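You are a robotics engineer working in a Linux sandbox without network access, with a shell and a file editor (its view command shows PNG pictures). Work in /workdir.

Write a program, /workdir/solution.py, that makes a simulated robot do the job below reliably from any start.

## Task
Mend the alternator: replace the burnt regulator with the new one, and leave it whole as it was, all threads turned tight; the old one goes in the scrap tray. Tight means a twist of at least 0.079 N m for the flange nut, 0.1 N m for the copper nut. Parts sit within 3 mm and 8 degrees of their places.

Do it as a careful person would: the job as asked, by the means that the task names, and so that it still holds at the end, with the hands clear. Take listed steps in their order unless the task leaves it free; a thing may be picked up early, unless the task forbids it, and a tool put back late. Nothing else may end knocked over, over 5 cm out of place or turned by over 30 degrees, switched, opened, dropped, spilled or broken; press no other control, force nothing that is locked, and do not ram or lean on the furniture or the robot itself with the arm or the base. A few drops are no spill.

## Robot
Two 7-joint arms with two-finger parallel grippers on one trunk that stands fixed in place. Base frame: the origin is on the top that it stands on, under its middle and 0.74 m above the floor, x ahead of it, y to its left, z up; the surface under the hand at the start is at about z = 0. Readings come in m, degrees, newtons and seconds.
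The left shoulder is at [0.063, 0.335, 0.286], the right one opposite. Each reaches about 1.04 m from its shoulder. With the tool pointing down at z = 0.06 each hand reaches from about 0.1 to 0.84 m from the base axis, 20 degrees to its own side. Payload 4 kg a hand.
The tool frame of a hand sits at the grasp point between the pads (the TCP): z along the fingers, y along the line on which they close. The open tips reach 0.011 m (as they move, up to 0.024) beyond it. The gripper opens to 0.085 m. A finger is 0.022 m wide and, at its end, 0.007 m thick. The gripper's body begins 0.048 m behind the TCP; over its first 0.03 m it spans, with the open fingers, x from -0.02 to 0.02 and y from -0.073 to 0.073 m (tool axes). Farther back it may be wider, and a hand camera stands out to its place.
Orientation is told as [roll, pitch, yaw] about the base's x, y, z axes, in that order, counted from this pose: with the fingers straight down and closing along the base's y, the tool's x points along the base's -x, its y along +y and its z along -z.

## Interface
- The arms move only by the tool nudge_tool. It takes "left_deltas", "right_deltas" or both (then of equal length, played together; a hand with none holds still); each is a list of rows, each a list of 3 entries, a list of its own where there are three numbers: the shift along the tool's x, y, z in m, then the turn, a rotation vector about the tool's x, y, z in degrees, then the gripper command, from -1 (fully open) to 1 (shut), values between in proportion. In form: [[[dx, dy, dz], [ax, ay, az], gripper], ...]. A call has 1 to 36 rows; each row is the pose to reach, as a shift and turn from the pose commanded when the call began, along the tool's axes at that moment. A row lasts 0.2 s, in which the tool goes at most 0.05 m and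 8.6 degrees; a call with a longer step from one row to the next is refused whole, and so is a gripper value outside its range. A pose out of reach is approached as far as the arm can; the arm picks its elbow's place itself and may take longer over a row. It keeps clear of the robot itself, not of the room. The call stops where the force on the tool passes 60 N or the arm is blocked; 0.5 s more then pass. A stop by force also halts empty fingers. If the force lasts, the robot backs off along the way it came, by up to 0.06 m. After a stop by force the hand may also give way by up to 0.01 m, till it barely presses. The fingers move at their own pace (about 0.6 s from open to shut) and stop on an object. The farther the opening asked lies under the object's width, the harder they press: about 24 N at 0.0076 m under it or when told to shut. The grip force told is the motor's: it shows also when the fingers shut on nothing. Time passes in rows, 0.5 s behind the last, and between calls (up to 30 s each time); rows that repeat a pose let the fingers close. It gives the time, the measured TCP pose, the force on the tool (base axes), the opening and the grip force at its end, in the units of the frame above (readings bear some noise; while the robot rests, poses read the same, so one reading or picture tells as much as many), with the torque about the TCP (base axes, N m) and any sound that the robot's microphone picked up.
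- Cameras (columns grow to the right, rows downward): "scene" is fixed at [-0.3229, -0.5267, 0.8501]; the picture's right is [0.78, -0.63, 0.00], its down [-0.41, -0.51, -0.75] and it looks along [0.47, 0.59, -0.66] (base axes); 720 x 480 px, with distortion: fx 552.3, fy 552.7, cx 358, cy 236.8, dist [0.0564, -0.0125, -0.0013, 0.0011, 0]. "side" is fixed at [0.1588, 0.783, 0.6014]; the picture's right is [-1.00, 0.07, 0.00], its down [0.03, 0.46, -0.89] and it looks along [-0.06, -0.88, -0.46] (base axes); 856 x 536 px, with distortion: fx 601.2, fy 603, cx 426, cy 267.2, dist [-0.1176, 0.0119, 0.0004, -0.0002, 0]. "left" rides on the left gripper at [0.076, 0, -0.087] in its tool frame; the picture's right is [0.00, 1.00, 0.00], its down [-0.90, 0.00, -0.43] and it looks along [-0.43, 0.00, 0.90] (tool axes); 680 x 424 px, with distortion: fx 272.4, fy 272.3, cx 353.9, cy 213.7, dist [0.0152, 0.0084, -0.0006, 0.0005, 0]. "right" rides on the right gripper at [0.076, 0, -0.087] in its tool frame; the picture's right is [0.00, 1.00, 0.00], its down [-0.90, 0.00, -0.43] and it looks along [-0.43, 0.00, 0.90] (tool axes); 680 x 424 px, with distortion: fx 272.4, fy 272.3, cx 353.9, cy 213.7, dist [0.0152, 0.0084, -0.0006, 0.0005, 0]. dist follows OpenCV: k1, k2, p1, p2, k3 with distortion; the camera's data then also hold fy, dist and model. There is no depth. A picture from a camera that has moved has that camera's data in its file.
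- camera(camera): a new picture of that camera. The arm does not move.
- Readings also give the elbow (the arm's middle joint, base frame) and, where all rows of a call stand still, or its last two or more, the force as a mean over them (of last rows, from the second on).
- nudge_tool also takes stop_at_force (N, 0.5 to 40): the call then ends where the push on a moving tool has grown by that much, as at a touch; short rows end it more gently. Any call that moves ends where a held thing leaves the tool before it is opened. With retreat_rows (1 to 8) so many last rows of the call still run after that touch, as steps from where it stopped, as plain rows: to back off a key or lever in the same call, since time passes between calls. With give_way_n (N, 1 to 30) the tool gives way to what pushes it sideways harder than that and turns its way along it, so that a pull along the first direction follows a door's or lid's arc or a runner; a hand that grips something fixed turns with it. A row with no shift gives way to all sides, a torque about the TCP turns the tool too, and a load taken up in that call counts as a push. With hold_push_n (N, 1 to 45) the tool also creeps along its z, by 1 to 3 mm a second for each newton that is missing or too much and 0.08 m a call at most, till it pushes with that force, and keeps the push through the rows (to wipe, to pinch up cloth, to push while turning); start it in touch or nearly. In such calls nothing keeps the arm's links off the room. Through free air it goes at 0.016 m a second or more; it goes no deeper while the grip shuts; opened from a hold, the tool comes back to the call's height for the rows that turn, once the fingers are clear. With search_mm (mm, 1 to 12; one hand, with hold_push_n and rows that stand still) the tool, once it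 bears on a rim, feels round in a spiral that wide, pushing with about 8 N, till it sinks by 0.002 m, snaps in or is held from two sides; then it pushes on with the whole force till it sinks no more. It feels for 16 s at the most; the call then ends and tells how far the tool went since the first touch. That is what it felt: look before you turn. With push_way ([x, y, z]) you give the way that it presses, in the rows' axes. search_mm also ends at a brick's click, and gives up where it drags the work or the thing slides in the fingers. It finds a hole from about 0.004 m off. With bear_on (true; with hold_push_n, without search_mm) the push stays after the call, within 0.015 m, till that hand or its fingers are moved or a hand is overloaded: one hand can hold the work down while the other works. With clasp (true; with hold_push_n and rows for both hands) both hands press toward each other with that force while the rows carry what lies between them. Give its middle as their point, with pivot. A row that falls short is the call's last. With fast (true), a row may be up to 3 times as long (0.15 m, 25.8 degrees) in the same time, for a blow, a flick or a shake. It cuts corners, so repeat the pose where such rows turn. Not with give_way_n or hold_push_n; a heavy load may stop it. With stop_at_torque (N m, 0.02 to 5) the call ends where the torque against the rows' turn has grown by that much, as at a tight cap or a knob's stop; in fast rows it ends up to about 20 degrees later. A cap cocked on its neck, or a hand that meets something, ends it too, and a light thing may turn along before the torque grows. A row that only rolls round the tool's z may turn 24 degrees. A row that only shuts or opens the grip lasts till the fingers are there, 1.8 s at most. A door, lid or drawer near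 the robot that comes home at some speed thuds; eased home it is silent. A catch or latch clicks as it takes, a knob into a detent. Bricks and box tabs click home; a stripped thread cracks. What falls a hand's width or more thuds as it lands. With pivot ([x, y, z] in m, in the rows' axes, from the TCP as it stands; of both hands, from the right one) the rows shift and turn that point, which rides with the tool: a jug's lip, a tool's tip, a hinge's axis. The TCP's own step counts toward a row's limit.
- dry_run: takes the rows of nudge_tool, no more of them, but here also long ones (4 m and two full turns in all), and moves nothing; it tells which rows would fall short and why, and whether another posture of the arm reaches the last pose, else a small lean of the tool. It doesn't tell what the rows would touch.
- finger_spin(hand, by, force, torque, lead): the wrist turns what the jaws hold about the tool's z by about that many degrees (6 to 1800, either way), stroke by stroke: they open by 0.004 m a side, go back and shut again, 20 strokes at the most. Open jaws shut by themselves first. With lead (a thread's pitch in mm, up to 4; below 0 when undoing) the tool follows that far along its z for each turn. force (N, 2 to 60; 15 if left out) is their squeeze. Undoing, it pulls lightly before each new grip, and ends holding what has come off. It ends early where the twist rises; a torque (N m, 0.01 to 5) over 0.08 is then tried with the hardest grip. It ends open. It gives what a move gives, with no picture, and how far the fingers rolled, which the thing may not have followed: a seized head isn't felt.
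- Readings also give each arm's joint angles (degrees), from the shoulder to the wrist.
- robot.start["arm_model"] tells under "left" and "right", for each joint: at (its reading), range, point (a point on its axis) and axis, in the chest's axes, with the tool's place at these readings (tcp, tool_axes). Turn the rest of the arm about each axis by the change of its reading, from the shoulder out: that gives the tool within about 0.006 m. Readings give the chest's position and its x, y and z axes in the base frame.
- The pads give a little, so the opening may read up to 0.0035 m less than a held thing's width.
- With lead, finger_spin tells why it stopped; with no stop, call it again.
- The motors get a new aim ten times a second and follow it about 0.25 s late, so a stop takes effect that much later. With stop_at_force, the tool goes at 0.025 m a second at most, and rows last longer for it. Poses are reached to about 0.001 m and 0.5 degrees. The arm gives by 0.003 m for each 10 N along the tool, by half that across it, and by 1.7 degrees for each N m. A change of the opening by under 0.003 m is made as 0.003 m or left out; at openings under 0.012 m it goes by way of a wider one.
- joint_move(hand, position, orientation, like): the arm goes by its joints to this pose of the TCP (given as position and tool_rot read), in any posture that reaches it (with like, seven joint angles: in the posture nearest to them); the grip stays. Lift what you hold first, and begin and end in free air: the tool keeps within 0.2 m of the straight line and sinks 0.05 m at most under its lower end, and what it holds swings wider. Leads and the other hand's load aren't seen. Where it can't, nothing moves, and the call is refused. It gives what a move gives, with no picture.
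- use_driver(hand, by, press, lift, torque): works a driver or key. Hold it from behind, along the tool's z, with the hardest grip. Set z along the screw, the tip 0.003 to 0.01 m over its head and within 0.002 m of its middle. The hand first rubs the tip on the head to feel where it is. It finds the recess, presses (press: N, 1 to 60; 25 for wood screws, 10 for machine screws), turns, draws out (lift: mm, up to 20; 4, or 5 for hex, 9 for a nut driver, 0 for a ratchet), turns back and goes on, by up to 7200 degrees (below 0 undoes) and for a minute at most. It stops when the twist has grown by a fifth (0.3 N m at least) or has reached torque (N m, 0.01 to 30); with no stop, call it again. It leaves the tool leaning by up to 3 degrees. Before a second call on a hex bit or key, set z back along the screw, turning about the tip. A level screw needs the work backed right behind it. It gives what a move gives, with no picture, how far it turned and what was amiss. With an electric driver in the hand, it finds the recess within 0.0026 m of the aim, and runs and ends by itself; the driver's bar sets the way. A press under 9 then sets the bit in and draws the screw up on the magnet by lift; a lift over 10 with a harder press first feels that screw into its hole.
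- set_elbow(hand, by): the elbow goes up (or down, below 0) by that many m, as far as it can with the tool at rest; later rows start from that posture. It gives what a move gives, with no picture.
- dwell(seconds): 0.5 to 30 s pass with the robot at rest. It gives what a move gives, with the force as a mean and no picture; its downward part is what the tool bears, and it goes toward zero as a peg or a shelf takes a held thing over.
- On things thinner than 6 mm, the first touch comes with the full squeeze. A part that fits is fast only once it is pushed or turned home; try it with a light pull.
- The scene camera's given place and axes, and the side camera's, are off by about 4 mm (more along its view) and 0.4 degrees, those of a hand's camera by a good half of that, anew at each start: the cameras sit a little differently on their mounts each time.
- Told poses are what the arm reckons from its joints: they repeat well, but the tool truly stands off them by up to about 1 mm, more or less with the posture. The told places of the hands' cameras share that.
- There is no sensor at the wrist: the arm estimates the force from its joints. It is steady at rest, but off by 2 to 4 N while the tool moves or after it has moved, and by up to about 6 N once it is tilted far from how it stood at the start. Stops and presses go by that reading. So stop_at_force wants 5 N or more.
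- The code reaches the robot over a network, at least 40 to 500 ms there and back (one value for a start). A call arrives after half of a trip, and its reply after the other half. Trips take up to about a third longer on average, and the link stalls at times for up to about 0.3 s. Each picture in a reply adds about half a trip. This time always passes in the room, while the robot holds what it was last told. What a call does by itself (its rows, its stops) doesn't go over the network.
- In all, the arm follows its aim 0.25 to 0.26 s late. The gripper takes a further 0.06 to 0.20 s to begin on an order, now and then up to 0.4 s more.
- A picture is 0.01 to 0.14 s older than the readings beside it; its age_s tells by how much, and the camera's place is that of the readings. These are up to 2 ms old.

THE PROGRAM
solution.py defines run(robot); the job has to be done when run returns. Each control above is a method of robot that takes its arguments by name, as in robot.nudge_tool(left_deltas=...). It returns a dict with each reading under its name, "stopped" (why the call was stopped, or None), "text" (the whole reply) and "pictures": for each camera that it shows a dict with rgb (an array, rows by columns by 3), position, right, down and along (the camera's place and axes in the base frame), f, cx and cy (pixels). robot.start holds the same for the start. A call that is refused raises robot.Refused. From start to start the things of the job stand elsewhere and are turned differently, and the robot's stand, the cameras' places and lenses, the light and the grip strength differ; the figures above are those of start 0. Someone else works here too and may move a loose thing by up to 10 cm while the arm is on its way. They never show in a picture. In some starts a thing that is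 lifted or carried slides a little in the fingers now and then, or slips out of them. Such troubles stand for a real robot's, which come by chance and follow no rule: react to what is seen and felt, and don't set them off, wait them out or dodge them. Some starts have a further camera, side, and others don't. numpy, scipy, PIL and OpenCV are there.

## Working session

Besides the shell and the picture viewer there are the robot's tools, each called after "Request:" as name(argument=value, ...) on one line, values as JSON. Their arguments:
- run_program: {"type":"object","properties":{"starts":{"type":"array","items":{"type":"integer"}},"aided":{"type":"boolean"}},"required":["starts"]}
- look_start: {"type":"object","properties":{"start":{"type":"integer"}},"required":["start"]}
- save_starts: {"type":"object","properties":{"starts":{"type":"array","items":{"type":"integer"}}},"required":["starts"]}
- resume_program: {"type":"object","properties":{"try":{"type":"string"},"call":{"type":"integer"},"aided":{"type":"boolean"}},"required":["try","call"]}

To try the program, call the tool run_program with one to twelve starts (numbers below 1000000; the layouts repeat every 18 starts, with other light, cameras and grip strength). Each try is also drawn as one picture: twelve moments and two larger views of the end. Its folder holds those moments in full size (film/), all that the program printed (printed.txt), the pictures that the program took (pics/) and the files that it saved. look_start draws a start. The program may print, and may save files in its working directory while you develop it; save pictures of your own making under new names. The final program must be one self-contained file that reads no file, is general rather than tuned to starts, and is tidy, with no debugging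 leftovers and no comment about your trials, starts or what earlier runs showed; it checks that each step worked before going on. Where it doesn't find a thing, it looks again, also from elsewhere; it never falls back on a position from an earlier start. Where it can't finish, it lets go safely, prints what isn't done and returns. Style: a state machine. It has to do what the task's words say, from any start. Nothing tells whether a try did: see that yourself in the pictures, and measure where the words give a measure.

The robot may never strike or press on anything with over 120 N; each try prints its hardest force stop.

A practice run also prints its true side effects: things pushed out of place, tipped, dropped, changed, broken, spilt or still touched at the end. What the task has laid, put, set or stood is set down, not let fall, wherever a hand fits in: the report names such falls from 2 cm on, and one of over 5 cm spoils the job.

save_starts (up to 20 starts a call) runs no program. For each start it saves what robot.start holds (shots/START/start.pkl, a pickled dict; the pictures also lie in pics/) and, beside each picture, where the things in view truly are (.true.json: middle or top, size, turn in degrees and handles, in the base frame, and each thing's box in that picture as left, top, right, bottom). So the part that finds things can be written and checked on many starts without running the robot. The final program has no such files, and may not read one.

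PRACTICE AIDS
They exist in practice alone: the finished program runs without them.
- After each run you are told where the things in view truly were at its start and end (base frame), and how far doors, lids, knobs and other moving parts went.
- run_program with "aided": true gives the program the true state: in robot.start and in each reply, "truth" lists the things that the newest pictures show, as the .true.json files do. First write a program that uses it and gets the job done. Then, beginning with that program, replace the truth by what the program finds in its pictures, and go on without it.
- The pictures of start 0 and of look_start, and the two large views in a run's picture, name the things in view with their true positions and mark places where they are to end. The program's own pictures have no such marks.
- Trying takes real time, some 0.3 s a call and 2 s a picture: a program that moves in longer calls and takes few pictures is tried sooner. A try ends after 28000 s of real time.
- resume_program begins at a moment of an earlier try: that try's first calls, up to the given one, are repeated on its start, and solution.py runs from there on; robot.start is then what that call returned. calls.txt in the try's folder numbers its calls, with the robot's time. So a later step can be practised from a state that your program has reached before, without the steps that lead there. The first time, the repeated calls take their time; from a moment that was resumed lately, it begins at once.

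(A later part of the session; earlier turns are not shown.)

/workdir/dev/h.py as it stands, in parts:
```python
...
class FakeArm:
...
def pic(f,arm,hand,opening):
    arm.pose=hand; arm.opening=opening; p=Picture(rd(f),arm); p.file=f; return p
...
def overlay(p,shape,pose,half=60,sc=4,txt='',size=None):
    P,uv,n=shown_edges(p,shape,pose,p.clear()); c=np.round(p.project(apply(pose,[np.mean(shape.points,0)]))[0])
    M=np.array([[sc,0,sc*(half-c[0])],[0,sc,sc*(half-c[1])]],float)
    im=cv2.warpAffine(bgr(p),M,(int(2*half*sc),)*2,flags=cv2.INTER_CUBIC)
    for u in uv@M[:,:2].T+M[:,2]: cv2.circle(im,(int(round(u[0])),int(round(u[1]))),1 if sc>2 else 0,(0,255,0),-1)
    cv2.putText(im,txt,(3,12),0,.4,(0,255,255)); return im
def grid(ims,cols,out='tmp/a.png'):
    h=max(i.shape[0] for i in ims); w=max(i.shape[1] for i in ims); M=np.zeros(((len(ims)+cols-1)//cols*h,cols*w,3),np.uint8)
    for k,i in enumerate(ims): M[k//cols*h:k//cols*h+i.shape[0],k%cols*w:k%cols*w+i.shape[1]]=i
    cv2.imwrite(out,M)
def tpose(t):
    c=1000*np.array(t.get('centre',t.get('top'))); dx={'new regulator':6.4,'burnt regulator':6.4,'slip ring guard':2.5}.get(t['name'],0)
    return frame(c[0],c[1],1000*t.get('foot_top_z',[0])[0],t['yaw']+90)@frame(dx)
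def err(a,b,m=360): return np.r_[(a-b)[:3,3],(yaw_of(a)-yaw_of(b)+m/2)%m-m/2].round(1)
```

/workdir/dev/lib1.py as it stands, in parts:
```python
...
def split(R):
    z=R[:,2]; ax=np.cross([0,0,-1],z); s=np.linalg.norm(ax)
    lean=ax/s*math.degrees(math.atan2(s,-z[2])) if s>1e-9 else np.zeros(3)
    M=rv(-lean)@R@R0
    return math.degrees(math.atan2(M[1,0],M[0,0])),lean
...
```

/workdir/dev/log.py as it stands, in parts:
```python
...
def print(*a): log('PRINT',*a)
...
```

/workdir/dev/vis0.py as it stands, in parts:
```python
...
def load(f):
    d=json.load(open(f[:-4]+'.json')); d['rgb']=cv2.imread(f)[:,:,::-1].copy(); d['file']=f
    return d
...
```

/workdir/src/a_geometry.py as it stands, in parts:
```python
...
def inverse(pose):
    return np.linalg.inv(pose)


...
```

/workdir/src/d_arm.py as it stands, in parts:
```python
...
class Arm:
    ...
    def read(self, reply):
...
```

```bash
cd /workdir; cat >> dev/h.py <<'E'
import pickle
KIND={'copper nut':COPPER_NUT,'flange nut':FLANGE_NUT,'insulating bush':BUSH,'alternator cover':COVER,'slip ring guard':GUARD,'burnt regulator':REGULATOR,'new regulator':REGULATOR}
def labelled(run,pred=lambda d:True):
    D=pickle.load(open(run+'/pics.pkl','rb')); fs=sorted(f for f in glob.glob(run+'/pics/*.png') if not os.path.basename(f).startswith('000'))
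    assert len(fs)==len(D),(run,len(fs),len(D))
    for d,f in zip(D,fs):
        d['file']=f; d['run']=run
        if d['part'] and pred(d):
            d['exp']=d['hand']@inverse(d['grip']) if d['place']=='HAND' else d['alt']@d['seat'] if d['place']=='SEAT' else d['pose']
            ts=[t for t in d['truth'] or [] if t['name']==d['part']]
            d['t']=min(ts,key=lambda t:np.linalg.norm(1000*np.array(t['centre'])-d['exp'][:3,3])) if ts else None
            d['true']=tpose(d['t']) if ts else None
            yield d
def dpic(d):
    a=FakeArm(); a.mount_error=d['error']; return pic(d['file'],a,d['hand'],d['opening'])
E
cat > dev/v1.py <<'E'
exec(open('dev/h.py').read())
run=sys.argv[1]
for d in labelled(run): print(d['n'],os.path.basename(d['file']),d['state'],d['part'],d['place'],d['true'] is not None and err(d['true'],d['exp'],KIND[d['part']].symmetry),d['t'] and d['t']['tilt'])
E
python3 dev/v1.py runs/016_start39
```

```text
56 073_left.png TAKE_OFF copper nut HAND [-0.3  0.1 -0.1  0.1] 0
62 080_left.png PUT_ASIDE copper nut TABLE [ 0.3  0.3  0.  -0.1] 0
68 087_left.png TAKE_OFF insulating bush HAND [-0.1 -0.1 -0.4 -0.1] 0
74 094_left.png PUT_ASIDE insulating bush TABLE [-0.4 -0.5  0.  -0.1] 0
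104 131_left.png TAKE_OFF flange nut HAND [-0.5 -0.1 -0.4  0. ] 0
110 138_left.png PUT_ASIDE flange nut TABLE [ 0.8  1.1  0.  -0. ] 0
140 173_left.png TAKE_OFF flange nut HAND [ 0.   0.6 -0.4  0.1] 0
146 179_left.png PUT_ASIDE flange nut TABLE [-0.7 -0.1  0.   0.2] 0
152 186_left.png TAKE_OFF alternator cover HAND [-0.5  0.1 -0.1  0. ] 0
158 192_left.png PUT_ASIDE alternator cover TABLE [-0.4 -0.2  0.   0. ] 0
164 198_left.png TAKE_OFF slip ring guard HAND [-0.1  0.1 -0.2  0.2] 0
170 205_left.png PUT_ASIDE slip ring guard TABLE [-0.1  0.4  0.  -0. ] 0
176 211_left.png TAKE_OFF burnt regulator HAND [-1.  -0.1 -0.2 -0.1] 1
182 217_left.png SCRAP burnt regulator TRAY [ 1.2 -0.7  0.  -0.1] 0
185 221_left.png PICK_UP new regulator TABLE [1.3 0.2 0.  2.5] 0
191 227_left.png PICK_UP new regulator HAND [ 0.4  0.1  1.4 -0. ] 0
194 230_left.png FIT new regulator HAND [-0.1  0.4 -0.2  0.1] 0
200 236_left.png FIT new regulator SEAT [ 0.4 -0.   0.   0. ] 0
203 239_left.png PICK_UP slip ring guard TABLE [-0.1  0.4  0.  -0. ] 0
209 246_left.png PICK_UP slip ring guard HAND [ 0.5  0.5 -0.4  0. ] 0
212 249_left.png FIT slip ring guard HAND [-0.3 -0.  -0.1  0.8] 0
218 255_left.png FIT slip ring guard SEAT [0.1 0.  0.  0. ] 0
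221 258_left.png PICK_UP alternator cover TABLE [-0.4 -0.2  0.   0. ] 0
227 265_left.png PICK_UP alternator cover HAND [-0.8 -0.  -0.5  0.1] 0
230 268_left.png FIT alternator cover HAND [-0.6 -0.1 -0.7  0. ] 0
236 274_left.png FIT alternator cover SEAT [-0.4  0.   0.   0. ] 0
239 277_left.png PICK_UP flange nut TABLE [-0.7 -0.1  0.   0.2] 0
245 283_left.png PICK_UP flange nut HAND [-0.1 -0.  -0.2  0.1] 0
248 287_left.png FIT flange nut HAND [-0.4 -0.4 -0.4  0.6] 0
277 319_left.png TIGHTEN flange nut SEAT [ 0.  -0.1  0.  12. ] 0
280 322_left.png PICK_UP flange nut TABLE [ 0.8  1.1  0.  -0. ] 0
286 328_left.png PICK_UP flange nut HAND [ 0.2 -0.1  0.4  0.1] 0
289 331_left.png FIT flange nut HAND [ 0.7  0.1 -0.   0. ] 0
317 362_left.png TIGHTEN flange nut SEAT [-0.   0.1  0.  25. ] 0
320 365_left.png PICK_UP insulating bush TABLE [-0.4 -0.5  0.  -0.1] 0
326 371_left.png PICK_UP insulating bush HAND [-0.1 -0.6 -0.7 -0.1] 0
329 374_left.png FIT insulating bush HAND [ 0.3  0.2  0.5 -0.3] 1
335 380_left.png FIT insulating bush SEAT [-0.  0.  0. -1.] 0
338 383_left.png PICK_UP copper nut TABLE [ 0.3  0.3  0.  -0.1] 0
344 389_left.png PICK_UP copper nut HAND [-0.4  0.3 -0.1  0.1] 0
347 393_left.png FIT copper nut HAND [-0.2 -0.1  0.5 -0.1] 0
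376 424_left.png TIGHTEN copper nut SEAT [-0.  0.  0. 25.] 0
379 427_left.png INSPECT copper nut SEAT [-0.  0.  0. 25.] 0
```

```bash
cd /workdir; cat > dev/v2.py <<'E'
exec(open('dev/h.py').read())
# v2.py run parts-substring [half sc] : overlays at the true pose
ims=[]
for run in sys.argv[1].split(','):
  for d in labelled('runs/'+run,lambda d:any(w in d['part'] for w in sys.argv[2].split(','))):
    if d['true'] is None: continue
    p=dpic(d); k=KIND[d['part']]
    half,sc=int(sys.argv[3]),float(sys.argv[4])
    ims.append(overlay(p,k.shape,d['true'],half,sc,f"{d['n']} {d['state']} {d['place']}"))
grid(ims[:int(sys.argv[6]) if len(sys.argv)>6 else None],int(sys.argv[5]))
E
python3 dev/v2.py 016_start39 'nut,bush' 32 3.5 7
```

```text
(no output)
```

View /workdir/tmp/a.png

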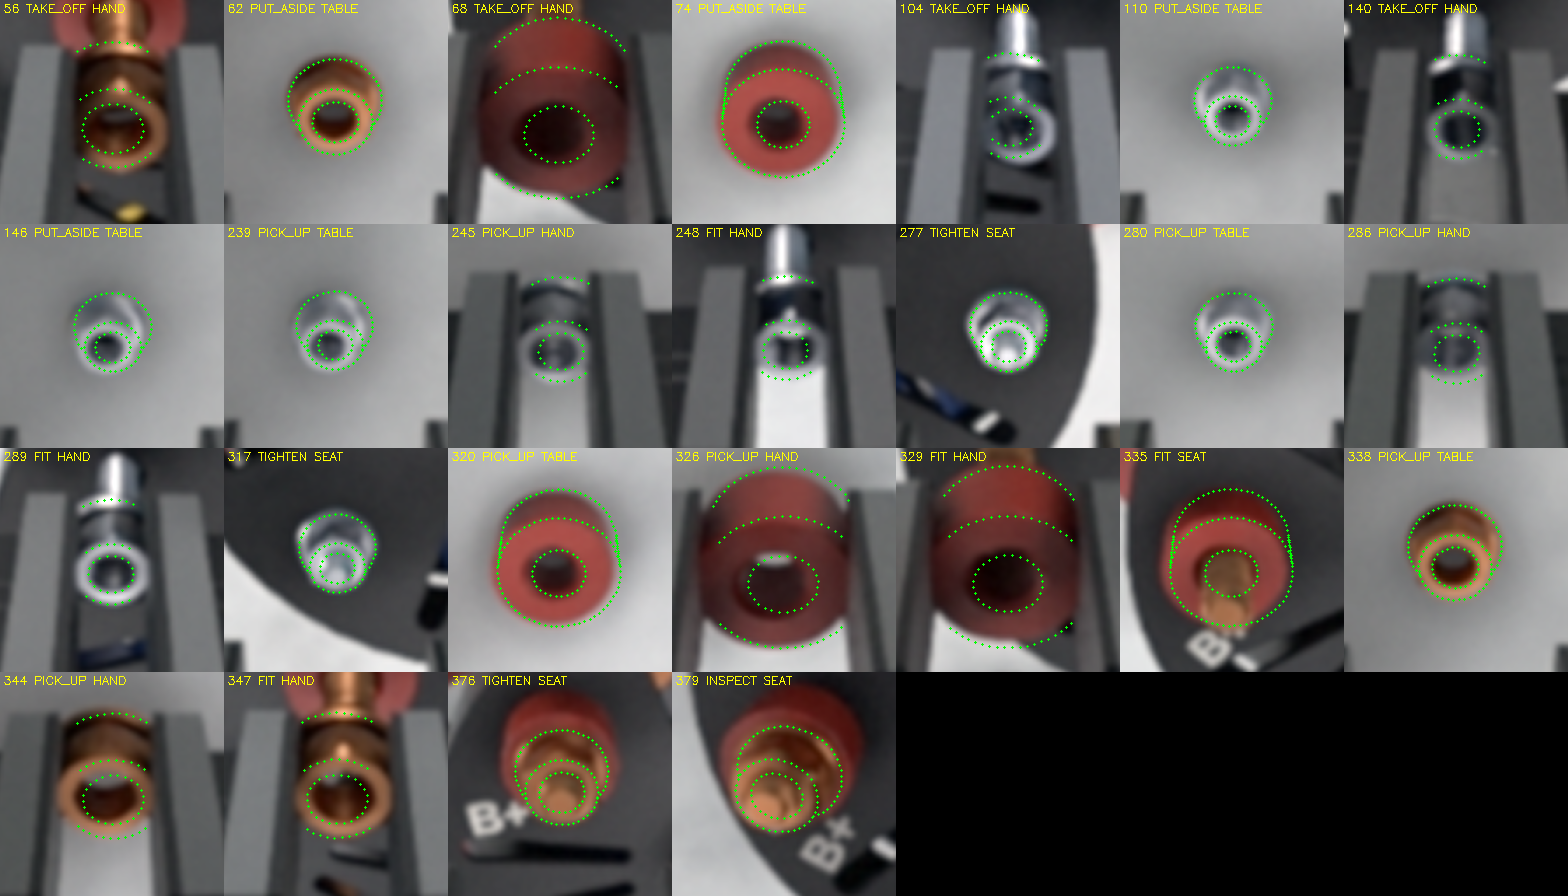

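```bash
cd /workdir; python3 dev/v2.py 016_start39 'guard' 55 3.5 4; cp tmp/a.png tmp/b.png;  python3 dev/v2.py 016_start39 'regul' 130 2 3; cp tmp/a.png tmp/c.png; python3 dev/v2.py 016_start39 'cover' 200 1.3 3
```

```text
(no output)
```

View /workdir/tmp/b.png

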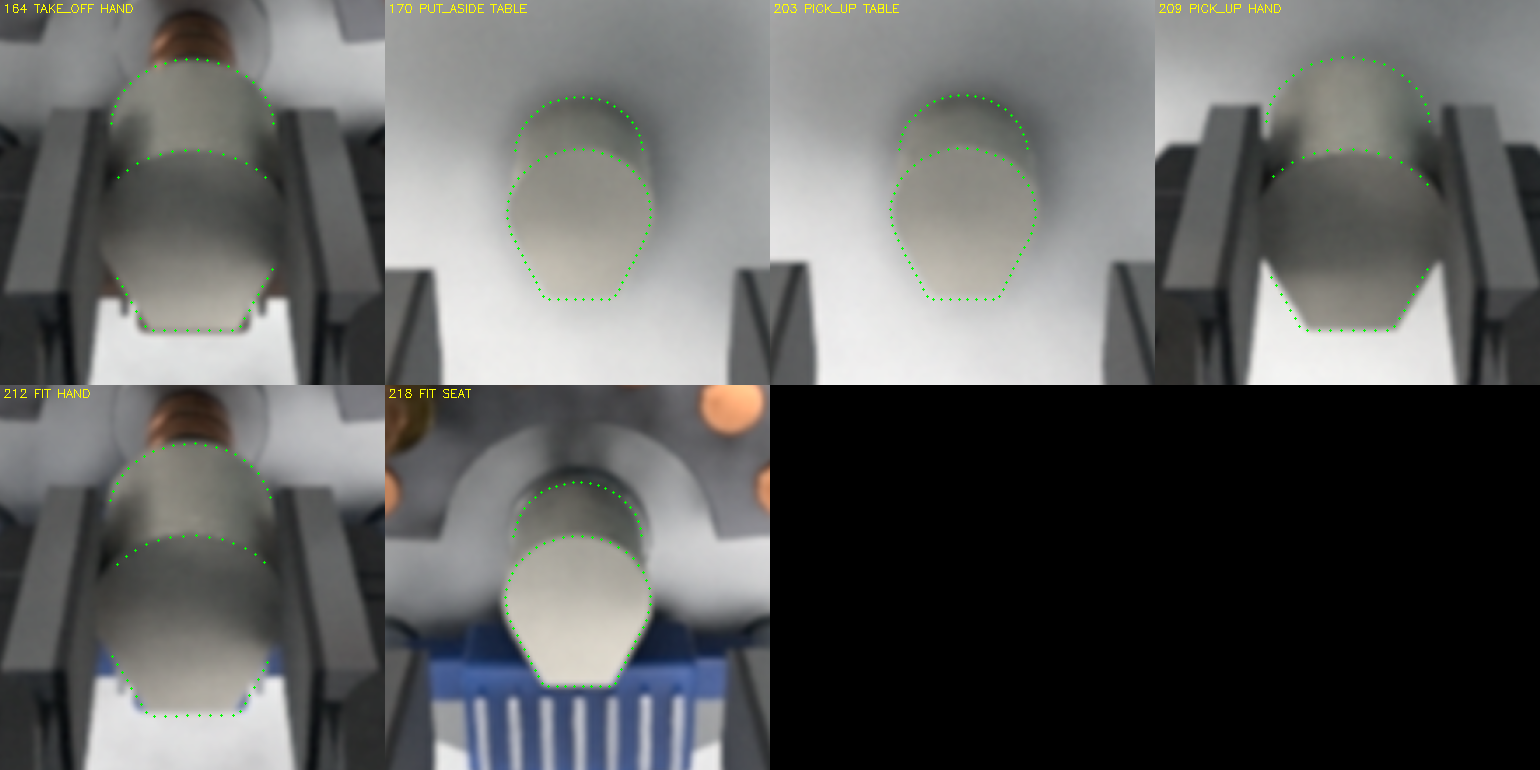

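View /workdir/tmp/c.png

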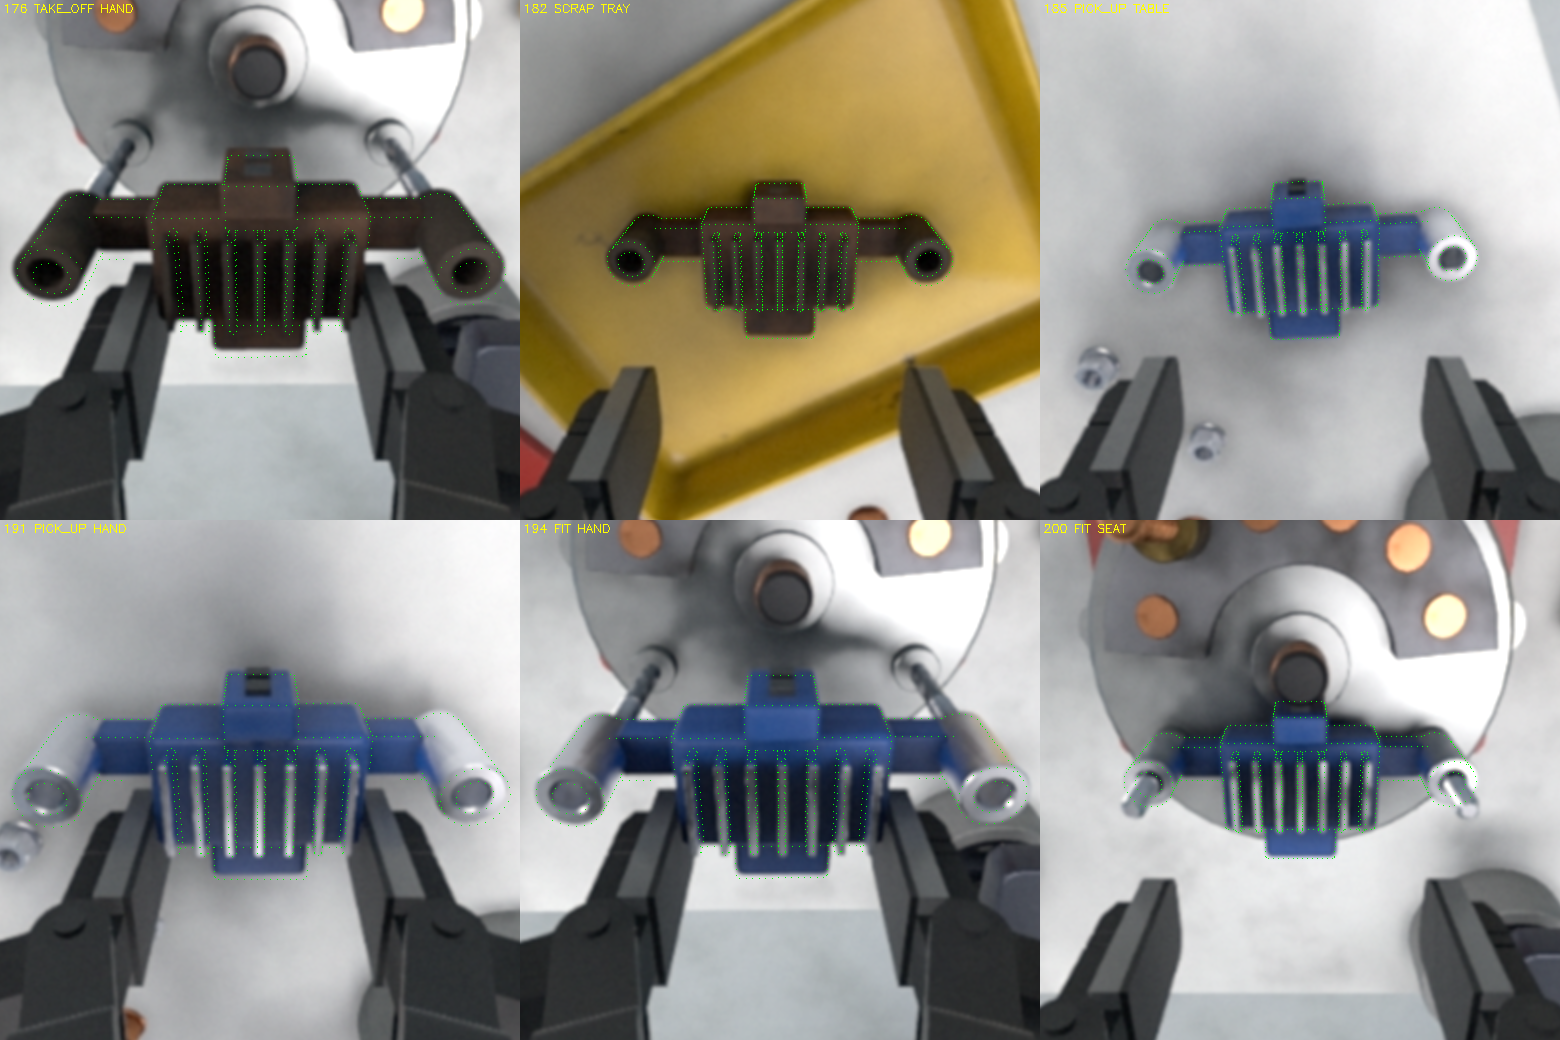

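View /workdir/tmp/a.png

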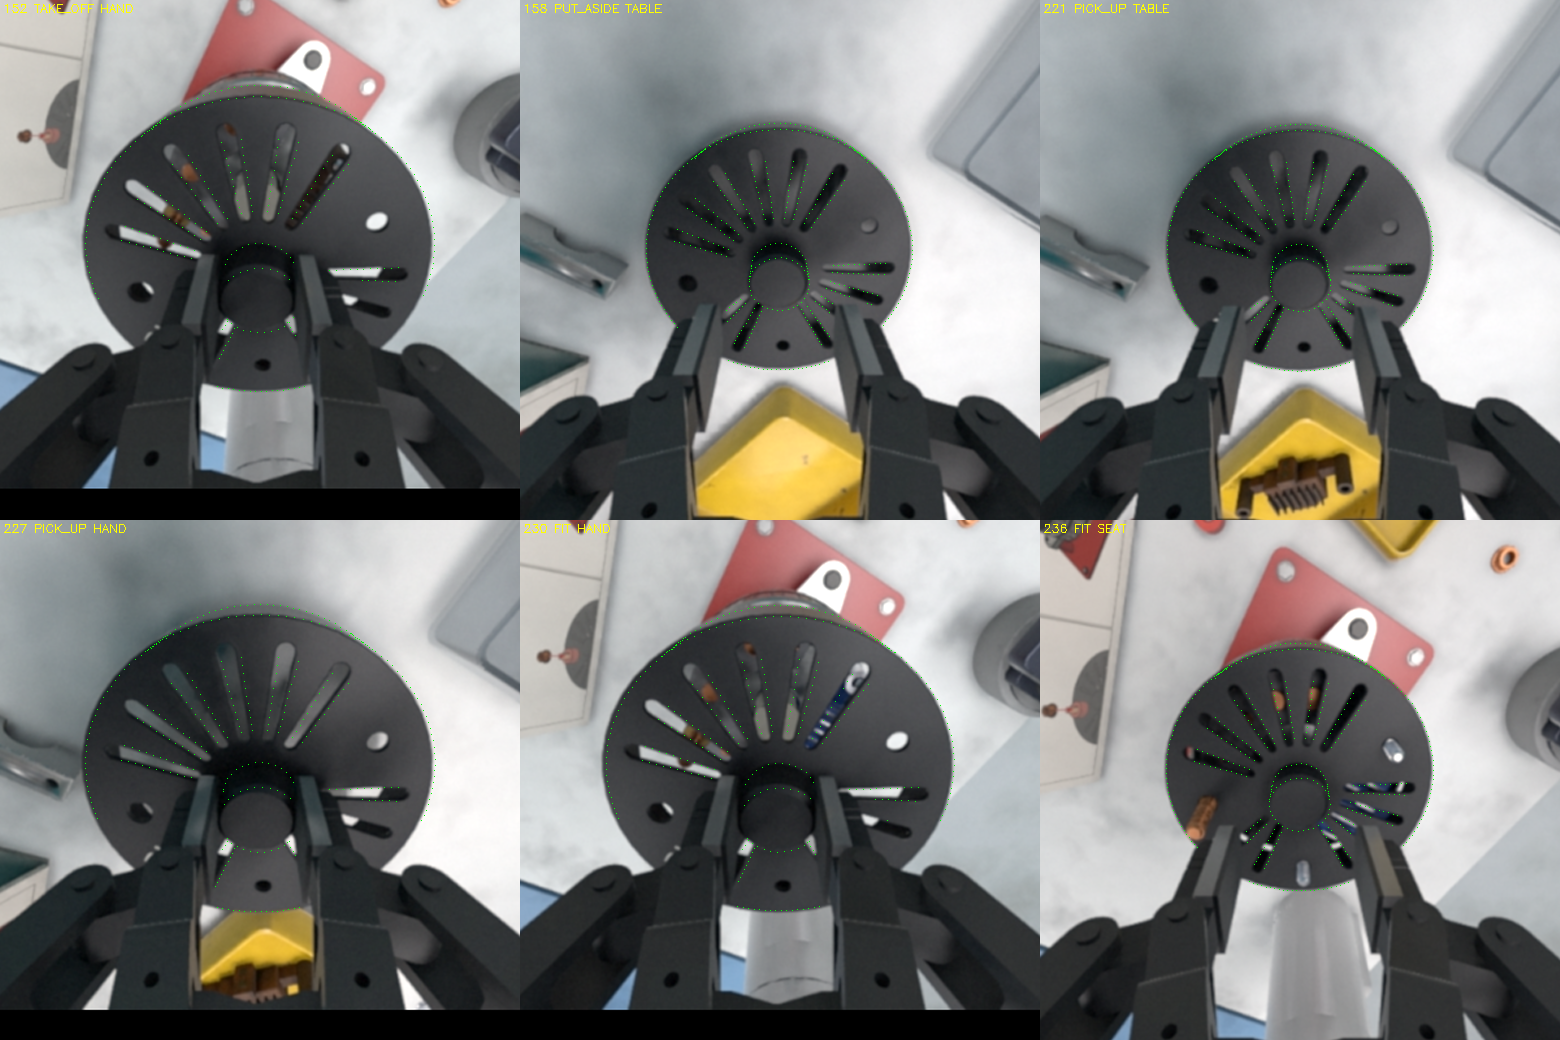

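```bash
cd /workdir; cat > dev/v3.py <<'E'
exec(open('dev/h.py').read())
for run in sorted(glob.glob(sys.argv[1])):
  if not os.path.exists(run+'/pics.pkl'): continue
  for d in labelled(run):
    if d['true'] is None: print(run[5:],d['n'],d['state'],d['part'],'NO TRUTH'); continue
    k=KIND[d['part']]; e=err(d['true'],d['exp'],k.symmetry)
    if d['place']=='HAND': e[:3]=d['hand'][:3,:3].T@e[:3]
    if np.abs(e[:3]).max()>1.6 or (abs(e[3])>2 and k.symmetry==360) or d['t']['tilt']>2: print(run[9:],d['n'],d['state'],d['part'],d['place'],e.round(1),d['t']['tilt'])
E
python3 dev/v3.py 'runs/01[56]_*'
```

```text
start52 75 PUT_ASIDE insulating bush TABLE [ 0.6 -2.4  0.  -3. ] 0
start52 153 TAKE_OFF alternator cover HAND [ 0.7 -0.9 -1.9 -0.4] 0
start52 186 PICK_UP new regulator TABLE [-2.7 -3.2  0.   1.5] 0
start39 185 PICK_UP new regulator TABLE [1.3 0.2 0.  2.5] 0
start40 186 PICK_UP new regulator TABLE [-0.4 -1.5  0.   3. ] 0
start40 231 FIT alternator cover HAND [-0.3 -0.4 -0.2  3.1] 0
start40 265 PUT_ASIDE alternator cover TABLE [-0.5  0.5  0.   4. ] 0
start40 268 PICK_UP alternator cover TABLE [-0.5  0.5  0.   4. ] 0
start40 274 PICK_UP alternator cover HAND [-0.7  0.3 -0.5  2.9] 0
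start40 277 FIT alternator cover HAND [-0.4 -0.3 -1.1  3. ] 1
start40 311 PUT_ASIDE alternator cover TABLE [-0.6  0.5  0.   4.1] 0
start40 314 PICK_UP alternator cover TABLE [-0.6  0.5  0.   4.1] 0
start40 320 PICK_UP alternator cover HAND [-1.1 -0.3 -0.5  4.1] 0
start40 323 FIT alternator cover HAND [-0.9 -0.  -0.6  4.1] 0
start40 357 PUT_ASIDE alternator cover TABLE [-0.4  0.1  0.   5. ] 0
start40 360 PICK_UP alternator cover TABLE [-0.4  0.1  0.   5. ] 0
start40 366 PICK_UP alternator cover HAND [-0.8  0.4 -0.4  5. ] 0
start40 369 FIT alternator cover HAND [-0.6 -0.1 -2.9  7. ] 0
start40 403 PUT_ASIDE alternator cover TABLE [-1.8  0.5  0.   7.1] 0
start40 406 PICK_UP alternator cover TABLE [-1.8  0.5  0.   7.1] 0
start40 412 PICK_UP alternator cover HAND [-0.4 -0.8  0.2  7.1] 0
start40 415 FIT alternator cover HAND [-0.7 -0.3 -0.   7.1] 0
start40 449 PUT_ASIDE alternator cover TABLE [-1.1  0.2  0.   7.2] 0
start40 452 PICK_UP alternator cover TABLE [-1.1  0.2  0.   7.2] 0
start40 458 PICK_UP alternator cover HAND [-0.5  0.1  0.   7.2] 0
start40 461 FIT alternator cover HAND [-0.6  0.1 -0.5  7.2] 1
start40 495 PUT_ASIDE alternator cover TABLE [-0.6  1.9  0.   7.9] 0
start40 498 PICK_UP alternator cover TABLE [-0.6  1.9  0.   7.9] 0
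start40 504 PICK_UP alternator cover HAND [-2.   0.1  0.   7.9] 0
start40 507 FIT alternator cover HAND [-1.4 -0.1 -0.1  7.9] 0
start40 541 PUT_ASIDE alternator cover TABLE [-1.9  1.6  0.   6.9] 0
start40 544 PICK_UP alternator cover TABLE [-1.9  1.6  0.   6.9] 0
start40 550 PICK_UP alternator cover HAND [-2.  -0.6  0.1  6.9] 0
start40 553 FIT alternator cover HAND [-2.2 -0.  -0.3  7. ] 0
start40 587 PUT_ASIDE alternator cover TABLE [-1.   1.7  0.   7.1] 0
start40 590 PICK_UP alternator cover TABLE [-1.   1.7  0.   7.1] 0
start40 596 PICK_UP alternator cover HAND [-2.1  0.3 -0.2  7.2] 0
start40 599 FIT alternator cover HAND [-2.6  0.1 -1.1  7.1] 0
start45 170 PUT_ASIDE slip ring guard TABLE [ 0.3  0.2  0.  -3. ] 0
start45 203 PICK_UP slip ring guard TABLE [ 0.3  0.2  0.  -3. ] 0
start45 209 PICK_UP slip ring guard HAND [-0.1  0.3 -0.  -2.9] 0
start45 212 FIT slip ring guard HAND [ 0.3  0.2 -0.4 -7.7] 0
start45 218 FIT slip ring guard SEAT [ 0.2  0.7  0.  -7.9] 0Traceback (most recent call last):
  File "/workdir/dev/v3.py", line 4, in <module>
    for d in labelled(run):
             ~~~~~~~~^^^^^
  File "<string>", line 43, in labelled
  File "<string>", line 43, in <lambda>
TypeError: 'NoneType' object is not subscriptable
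```

```bash
cd /workdir; sed -i "s/    D=pickle.load(open(run+'\/pics.pkl','rb'));/    D=pickle.load(open(run+'\/pics.pkl','rb'));/; s/if d\['part'\] and pred(d):/if d['part'] and d['place']!='UNKNOWN' and pred(d):/" dev/h.py; python3 dev/v3.py 'runs/016_start4[5-9]'; python3 dev/v3.py 'runs/016_start5*'; grep -n -A22 "STATE FIT alternator cover" runs/016_start40/log.txt | head -24 | cut -c1-190; grep -B14 -m1 "STATE FIT alternator cover" runs/016_start40/log.txt | cut -c1-190
```

```text
start45 170 PUT_ASIDE slip ring guard TABLE [ 0.3  0.2  0.  -3. ] 0
start45 203 PICK_UP slip ring guard TABLE [ 0.3  0.2  0.  -3. ] 0
start45 209 PICK_UP slip ring guard HAND [-0.1  0.3 -0.  -2.9] 0
start45 212 FIT slip ring guard HAND [ 0.3  0.2 -0.4 -7.7] 0
start45 218 FIT slip ring guard SEAT [ 0.2  0.7  0.  -7.9] 0
start47 207 PICK_UP new regulator TABLE [ 0.8  1.8  0.  -1. ] 0
start47 216 FIT new regulator HAND [ 0.5  0.2 -3.3  0.2] 4
start49 185 PICK_UP new regulator TABLE [-2.2  0.7  0.  -0.5] 0
start50 170 PUT_ASIDE slip ring guard TABLE [ 0.1  0.7  0.  -2.7] 0
start50 203 PICK_UP slip ring guard TABLE [ 0.1  0.7  0.  -2.7] 0
start50 209 PICK_UP slip ring guard HAND [-1.  -0.4  0.3 -2.9] 0
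start50 212 FIT slip ring guard HAND [-0.2 -0.4 -0.2 -2.8] 0
start50 218 FIT slip ring guard SEAT [ 0.1 -0.1  0.  -4. ] 0
start53 194 PICK_UP new regulator TABLE [-0.6  2.5  0.  -0.5] 0
243:STATE FIT alternator cover call 228 t 555 cpu 17
244-  230 [559] l 16 [200.3 121.2 249.7 -60.1] w=27.8 gf=39.9 F=[-0.9, -0.3, -1.2] Tz=-0.02 q7=2 T [ -0.3  -0.4 -57.7  63.1] tilt 0  
245-  231 pic
246-    truth alternator cover [200. 121. 192.   3.] 0 [0.192, 0.241] exp [200.5 120.9 192.2  -0.1]
247-  232 [560] l 2 [200.  120.1 249.6 -60.1] w=27.8 gf=39.9 F=[-1.6, -0.1, -1.2] Tz=-0.04 q7=2 T [ -0.2  -0.  -57.6  63.1] tilt 0  
248-  233 [561] l 2 [199.8 120.  250.3 -60.1] w=27.8 gf=40.3 F=[-1.0, -0.1, -2.0] Tz=-0.07 q7=2 T [  0.1  -0.2 -58.3  63.1] tilt 1  
249-  234 [564] l 23 [200.2 119.7 215.  -60.1] w=27.8 gf=39.1 F=[-1.9, -0.5, -1.3] Tz=-0.19 q7=10 T [ -0.4  -0.4 -59.   63.1] tilt 1 stopped in row 14 (left hand): the force on the tool chan
250-  235 [567] l 9 [200.7 119.8 250.2 -60.1] w=27.8 gf=40.4 F=[-0.1, 0.7, -1.3] Tz=-0.12 q7=3 T [  0.1   0.3 -58.2  63.1] tilt 1  
251-  236 [568] l 2 [201.  119.8 250.1 -60.1] w=27.8 gf=39.7 F=[-0.7, -0.2, -1.1] Tz=-0.07 q7=3 T [ -0.3   0.4 -57.1  63.1] tilt 0  
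252-  237 [569] l 2 [201.1 119.7 250.2 -60.1] w=27.8 gf=39.7 F=[-0.6, -0.2, -1.1] Tz=-0.08 q7=3 T [ -0.4   0.4 -57.2  63.1] tilt 0  
253-  238 [573] l 23 [201.5 118.9 202.  -60.2] w=27.8 gf=39.5 F=[-0.8, -1.3, 0.4] Tz=-0.02 q7=16 T [ -0.2  -0.1 -57.   63.2] tilt 0 stopped in row 19 (left hand): the force on the tool chang
254-  239 [576] l 11 [201.2 118.5 250.9 -60.1] w=27.8 gf=40.0 F=[-1.0, 0.0, -2.7] Tz=-0.22 q7=3 T [ -0.2   0.1 -57.9  63.1] tilt 0  
255-  240 [577] l 2 [199.2 121.3 250.5 -60.2] w=27.8 gf=39.5 F=[-1.5, 0.4, -1.9] Tz=-0.12 q7=0 T [ -0.7  -0.1 -57.5  63.2] tilt 0  
256-  241 [578] l 2 [199.3 121.3 250.5 -60.1] w=27.8 gf=40.3 F=[-1.4, 0.5, -1.8] Tz=-0.12 q7=0 T [ -0.9  -0.2 -57.5  63.1] tilt 0  
257-  242 [582] l 23 [199.5 121.8 214.9 -60.1] w=27.8 gf=39.8 F=[-0.5, -0.3, 0.1] Tz=-0.05 q7=9 T [ -0.5  -0.7 -57.9  63.1] tilt 1 stopped in row 14 (left hand): the force on the tool change
258-  243 [584] l 9 [200.  121.5 250.2 -60.1] w=27.8 gf=39.8 F=[-1.2, -0.3, -1.8] Tz=-0.2 q7=2 T [ -0.4   0.5 -57.2  63.1] tilt 0  
259-  244 [585] l 2 [202.  120.8 250.9 -60.1] w=27.8 gf=40.0 F=[-1.8, -0.9, -1.4] Tz=-0.15 q7=2 T [ -0.7  -0.5 -56.9  63.1] tilt 0  
260-  245 [586] l 2 [201.9 120.9 250.9 -60.1] w=27.8 gf=40.0 F=[-1.7, -0.9, -1.4] Tz=-0.14 q7=2 T [ -0.5  -0.4 -56.9  63.1] tilt 0  
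261-  246 [589] l 23 [201.7 120.2 214.9 -60.1] w=27.8 gf=39.8 F=[-1.4, 0.7, 0.3] Tz=-0.03 q7=12 T [ -0.1  -0.5 -57.9  63.1] tilt 0 stopped in row 14 (left hand): the force on the tool change
262-  247 [592] l 9 [201.  119.9 250.9 -60.1] w=27.8 gf=40.3 F=[-1.4, -0.3, -2.3] Tz=-0.06 q7=1 T [  0.2   0.  -57.9  63.1] tilt 1  
263-  248 [593] l 2 [198.6 120.1 250.5 -60.1] w=27.8 gf=39.4 F=[-0.8, -0.3, -1.4] Tz=-0.1 q7=-1 T [  0.2  -0.  -58.5  63.1] tilt 1  
264-  249 [594] l 2 [198.8 120.  250.5 -60.1] w=27.8 gf=39.7 F=[-0.9, -0.2, -1.3] Tz=-0.1 q7=-1 T [ -0.   -0.2 -58.5  63.1] tilt 1  
265-  250 [597] l 23 [198.8 119.5 214.9 -60. ] w=27.8 gf=39.8 F=[-1.4, -0.2, -1.2] Tz=-0.01 q7=10 T [ -0.7   0.4 -57.9  63. ] tilt 1 stopped in row 14 (left hand): the force on the tool chan
--
  217 [543] l 1 [202.4 119.5 169.1  -0.1] w=40.0 gf=0.0 F=[-0.9, -0.1, 0.3] Tz=0.09 q7=-25 T [ -2.    0.2 -35.1  -0.9] tilt 0  
  218 [545] l 4 [202.5 119.6 213.8  -0.1] w=40.0 gf=0.1 F=[-1.0, 0.7, -0.3] Tz=-0.11 q7=-37 T [ -2.1   0.1 -79.8  -0.9] tilt 0  
  219 pic
    truth slip ring guard [200.5 120.  134.   -1. ] 0 [0.134, 0.157] exp [200.4 120.1 134.   -0.1]
STATE PICK_UP alternator cover call 219 t 545 cpu 17
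  221 [549] l 14 [ 364.8 -108.8  102.4  -60.2] w=40.0 gf=0.0 F=[-0.2, 0.5, -0.3] Tz=0.03 q7=34 T [  -1.6   -1.3 -102.4   60.2] tilt 0  
  222 pic
    truth alternator cover [ 363. -108.    0.    0.] 0 [0.0, 0.048] exp [ 364.2 -108.6    0.    -0.3]
  224 [550] l 4 [ 364.1 -108.6   86.8  -60.2] w=40.0 gf=0.1 F=[-1.9, 0.3, 0.2] Tz=0.04 q7=35 T [ -1.1  -0.8 -86.8  60.2] tilt 0  
  225 [552] l 7 [ 364.4 -108.2   57.5  -60.2] w=40.0 gf=0.0 F=[-0.6, -0.4, -0.4] Tz=-0.09 q7=36 T [ -0.9  -1.2 -57.5  60.2] tilt 0  
  226 [553] l 1 [ 364.4 -108.1   57.5  -60.2] w=28.1 gf=40.1 F=[-1.3, -0.1, -0.1] Tz=-0.16 q7=37 T [ -0.6   0.  -57.5  60.2] tilt 0  
  227 [555] l 4 [ 364.4 -108.2   77.8  -60.2] w=28.1 gf=39.9 F=[-0.6, 0.3, -1.8] Tz=-0.16 q7=36 T [ -0.7   0.1 -57.8  60.2] tilt 0  
  228 pic
    truth alternator cover [ 364. -108.   20.    0.] 0 [0.02, 0.068] exp [ 364.3 -108.7   20.3   -0.2]
STATE FIT alternator cover call 228 t 555 cpu 17
```

```bash
cd /workdir; cat > dev/v4.py <<'E'
exec(open('dev/h.py').read())
for run in sorted(glob.glob(sys.argv[1])):
  if not os.path.exists(run+'/pics.pkl'): continue
  s=int(run.split('start')[1])
  T0=json.load(open(glob.glob(f'shots/{s%18}/pics/*scene.true.json')[0])); T0=T0['things'] if isinstance(T0,dict) else T0
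  last={t['name']:t for t in T0 if t['name']!='flange nut' and 'centre' in t}
  for d in pickle.load(open(run+'/pics.pkl','rb')):
    for t in d['truth'] or []:
      n=t['name']
      if n=='flange nut' or 'centre' not in t: continue
      if n in last and n!=d['part'] and (np.linalg.norm(np.subtract(t['centre'],last[n]['centre']))>0.003): print(run[5:],d['n'],d['state'],d['part'],'|',n,last[n]['centre'],t['centre'],last[n]['yaw'],t['yaw'])
      last[n]=t
E
python3 dev/v4.py 'runs/01[56]_*'
```

```text
016_start39 146 PUT_ASIDE flange nut | black relay [0.105, -0.51, 0.026] [0.045, -0.51, 0.026] -90.0 -90.0
016_start39 152 TAKE_OFF alternator cover | black relay [0.045, -0.51, 0.026] [0.105, -0.51, 0.026] -90.0 -90.0
016_start39 170 PUT_ASIDE slip ring guard | black relay [0.105, -0.51, 0.026] [0.045, -0.51, 0.026] -90.0 -90.0
016_start39 176 TAKE_OFF burnt regulator | black relay [0.045, -0.51, 0.026] [0.105, -0.51, 0.026] -90.0 -90.0
016_start39 185 PICK_UP new regulator | black relay [0.105, -0.51, 0.026] [0.045, -0.51, 0.026] -90.0 -90.0
016_start39 185 PICK_UP new regulator | black relay [0.045, -0.51, 0.026] [0.105, -0.51, 0.026] -90.0 -90.0
016_start39 191 PICK_UP new regulator | black relay [0.105, -0.51, 0.026] [0.045, -0.51, 0.026] -90.0 -90.0
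016_start39 191 PICK_UP new regulator | black relay [0.045, -0.51, 0.026] [0.105, -0.51, 0.026] -90.0 -90.0
016_start39 203 PICK_UP slip ring guard | black relay [0.105, -0.51, 0.026] [0.045, -0.51, 0.026] -90.0 -90.0
016_start39 209 PICK_UP slip ring guard | black relay [0.045, -0.51, 0.026] [0.105, -0.51, 0.026] -90.0 -90.0
016_start39 209 PICK_UP slip ring guard | black relay [0.105, -0.51, 0.026] [0.045, -0.51, 0.026] -90.0 -90.0
016_start39 212 FIT slip ring guard | black relay [0.045, -0.51, 0.026] [0.105, -0.51, 0.026] -90.0 -90.0
016_start39 239 PICK_UP flange nut | black relay [0.105, -0.51, 0.026] [0.045, -0.51, 0.026] -90.0 -90.0
016_start39 245 PICK_UP flange nut | black relay [0.045, -0.51, 0.026] [0.105, -0.51, 0.026] -90.0 -90.0
016_start39 245 PICK_UP flange nut | black relay [0.105, -0.51, 0.026] [0.045, -0.51, 0.026] -90.0 -90.0
016_start39 248 FIT flange nut | black relay [0.045, -0.51, 0.026] [0.105, -0.51, 0.026] -90.0 -90.0
016_start45 158 PUT_ASIDE alternator cover | black relay [0.055, -0.56, 0.026] [-0.005, -0.56, 0.026] -90.0 -90.0
016_start45 221 PICK_UP alternator cover | black relay [-0.005, -0.56, 0.026] [0.055, -0.56, 0.026] -90.0 -90.0
016_start45 221 PICK_UP alternator cover | black relay [0.055, -0.56, 0.026] [-0.005, -0.56, 0.026] -90.0 -90.0
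016_start45 227 PICK_UP alternator cover | black relay [-0.005, -0.56, 0.026] [0.055, -0.56, 0.026] -90.0 -90.0
016_start45 227 PICK_UP alternator cover | black relay [0.055, -0.56, 0.026] [-0.005, -0.56, 0.026] -90.0 -90.0
016_start45 278 PICK_UP flange nut | black relay [-0.005, -0.56, 0.026] [0.055, -0.56, 0.026] -90.0 -90.0
016_start47 158 PUT_ASIDE alternator cover | black relay [0.105, -0.51, 0.026] [0.045, -0.51, 0.026] -90.0 -90.0
016_start47 164 TAKE_OFF slip ring guard | black relay [0.045, -0.51, 0.026] [0.105, -0.51, 0.026] -90.0 -90.0
016_start47 207 PICK_UP new regulator | black relay [0.105, -0.51, 0.026] [0.045, -0.51, 0.026] -90.0 -90.0
016_start47 207 PICK_UP new regulator | black relay [0.045, -0.51, 0.026] [0.105, -0.51, 0.026] -90.0 -90.0
016_start47 213 PICK_UP new regulator | black relay [0.105, -0.51, 0.026] [0.045, -0.51, 0.026] -90.0 -90.0
016_start47 213 PICK_UP new regulator | black relay [0.045, -0.51, 0.026] [0.105, -0.51, 0.026] -90.0 -90.0
016_start47 243 PICK_UP alternator cover | black relay [0.105, -0.51, 0.026] [0.045, -0.51, 0.026] -90.0 -90.0
016_start47 249 PICK_UP alternator cover | black relay [0.045, -0.51, 0.026] [0.105, -0.51, 0.026] -90.0 -90.0
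016_start47 249 PICK_UP alternator cover | black relay [0.105, -0.51, 0.026] [0.045, -0.51, 0.026] -90.0 -90.0
016_start47 252 FIT alternator cover | black relay [0.045, -0.51, 0.026] [0.105, -0.51, 0.026] -90.0 -90.0
```

```bash
cd /workdir; grep -m1 -B8 -A4 "PRINT" runs/016_start47/log.txt | cut -c1-330; cat runs/016_start47/printed.txt; grep -A12 "STATE PICK_UP new reg" runs/016_start47/log.txt | cut -c1-170; grep -A8 "STATE FIT new reg" runs/016_start47/log.txt | cut -c1-170; grep -h -o "stopped in row.*" runs/01[4-6]_*/log.txt | sed 's/[0-9.]\+/N/g' | sort | uniq -c
```

```text
  169 [501] l 5 [ 356.3 -149.6   80.7  -74.8] w=40.0 gf=0.0 F=[0.1, -2.4, 0.5] Tz=-0.16 q7=50 T [ -1.3   0.6 -80.7  -0.2] tilt 0  
  170 pic
    truth slip ring guard [ 356.6 -148.4    0.   -75. ] 0 [0.0, 0.023] exp [ 356.1 -148.1    0.   -74.8]
STATE TAKE_OFF burnt regulator call 170 t 501 cpu 15
  172 [506] l 16 [154.1 120.6 189.7  -0. ] w=56.8 gf=0.0 F=[-1.0, -1.3, 0.7] Tz=-0.03 q7=-10 T [ 19.3  -0.8 -55.7   0. ] tilt 0  
  173 [508] l 8 [155.1 120.  159.4  -0.1] w=56.8 gf=0.0 F=[0.5, -1.6, 0.3] Tz=0.04 q7=-7 T [ 18.3  -0.1 -25.4   0.1] tilt 0  
  174 [510] l 1 [154.8 119.5 159.5  -0.1] w=44.0 gf=35.9 F=[0.1, -1.2, -0.3] Tz=0.01 q7=-7 T [ 18.6   0.4 -25.5   0.1] tilt 0  
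  175 [513] l 11 [154.3 119.8 204.3  -0.1] w=20.0 gf=2.9 F=[0.4, -2.5, -0.1] Tz=0.06 q7=-11 T [ 20.   -0.  -70.3   0.1] tilt 0 stopped in row 10 (left hand): the held thing left the tool; the commanded pose is now the measured one 
PRINT burnt regulator: it has slipped out of the fingers
STATE BACK_OFF burnt regulator call 175 t 513 cpu 16
  176 [514] l 1 [154.3 119.6 204.4  -0.1] w=57.6 gf=0.1 F=[0.4, -2.3, -0.1] Tz=0.06 q7=-11 T [ 20.    0.2 -70.4   0.1] tilt 0  
  177 [516] l 4 [154.1 119.8 249.4  -0.1] w=57.6 gf=0.0 F=[-1.1, -2.4, 1.0] Tz=0.0 q7=-14 T [  20.1   -0.2 -115.4    0.1] tilt 0  
STATE SEARCH burnt regulator call 177 t 516 cpu 16
end INSPECT copper nut 1098
STATE PICK_UP new regulator call 204 t 558 cpu 16
  206 [564] l 26 [  67.9 -189.1   69.7  164.9] w=56.8 gf=0.0 F=[0.0, -2.5, 0.1] Tz=-0.03 q7=128 T [ 19.2  -0.8 -69.6  -0.9] tilt 0  
  207 pic
    truth new regulator [  49.8 -183.2    0.   164. ] 0 [0.0, 0.024] exp [  49. -185.    0.  165.]
  209 [568] l 13 [  69.3 -189.2   54.9  163.9] w=57.2 gf=0.1 F=[0.4, -2.3, 0.2] Tz=-0.01 q7=130 T [ 20.3  -0.2 -54.9   0.1] tilt 0  
  210 [570] l 7 [  68.4 -189.1   24.9  163.9] w=56.8 gf=0.1 F=[-0.3, -1.5, 0.4] Tz=0.11 q7=132 T [ 19.5  -0.4 -24.9   0.1] tilt 0  
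  211 [572] l 1 [  68.6 -188.6   25.3  163.9] w=44.0 gf=36.0 F=[-0.7, -1.8, -0.5] Tz=0.16 q7=132 T [ 18.5  -0.2 -25.3   0.1] tilt 0  
  212 [574] l 3 [  69.3 -188.6   45.6  163.9] w=44.0 gf=35.9 F=[0.6, -2.3, -1.2] Tz=-0.16 q7=131 T [ 19.2   0.  -25.6   0.1] tilt 0  
  213 pic
    truth new regulator [  50.8 -183.2   20.   164. ] 0 [0.02, 0.044] exp [  50.6 -183.1   20.3  163.9]
STATE FIT new regulator call 213 t 574 cpu 16
  215 [583] l 36 [154.5 119.8 203.7  -0.2] w=44.0 gf=35.5 F=[0.2, -1.8, 0.5] Tz=-0.03 q7=-38 T [ 20.    0.2 -28.6   0.2] tilt 4  
  216 pic
STATE FIT new regulator call 213 t 574 cpu 16
  215 [583] l 36 [154.5 119.8 203.7  -0.2] w=44.0 gf=35.5 F=[0.2, -1.8, 0.5] Tz=-0.03 q7=-38 T [ 20.    0.2 -28.6   0.2] tilt 4  
  216 pic
    truth new regulator [174.4 120.  175.    0. ] 4 [0.175, 0.203] exp [173.9 119.8 178.3  -0.2]
  217 [584] l 2 [154.3 119.8 203.5  -0.3] w=44.0 gf=35.5 F=[-0.9, -1.5, -0.2] Tz=-0.07 q7=-38 T [ 20.    0.4 -28.5   0.3] tilt 4  
  218 [585] l 2 [154.3 119.8 203.5  -0.3] w=44.0 gf=36.0 F=[-0.6, -1.4, -0.3] Tz=-0.06 q7=-38 T [ 20.    0.4 -28.5   0.3] tilt 4  
  219 [590] l 17 [154.1 119.3 160.7   0.3] w=44.0 gf=36.0 F=[0.1, -2.1, -0.1] Tz=-0.13 q7=-33 T [ 19.1   0.6 -25.8  -0.3] tilt 0 stopped in row 17 (left hand): the force 
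  220 [591] l 1 [154.2 119.2 160.8   0.3] w=57.2 gf=0.0 F=[0.0, -2.2, 0.5] Tz=-0.12 q7=-33 T [ 19.    0.7 -26.9  -0.3] tilt 0  
  221 [593] l 4 [154.8 119.4 206.1   0.2] w=57.2 gf=0.1 F=[0.3, -1.9, 0.2] Tz=-0.05 q7=-40 T [ 18.1   0.7 -72.2  -0.2] tilt 0  
     92 stopped in row N (left hand): the force on the tool changed by as much as was asked; the commanded pose now lies on the row's line, as far along as the tool got 
      1 stopped in row N (left hand): the held thing left the tool; the commanded pose is now the measured one 
```

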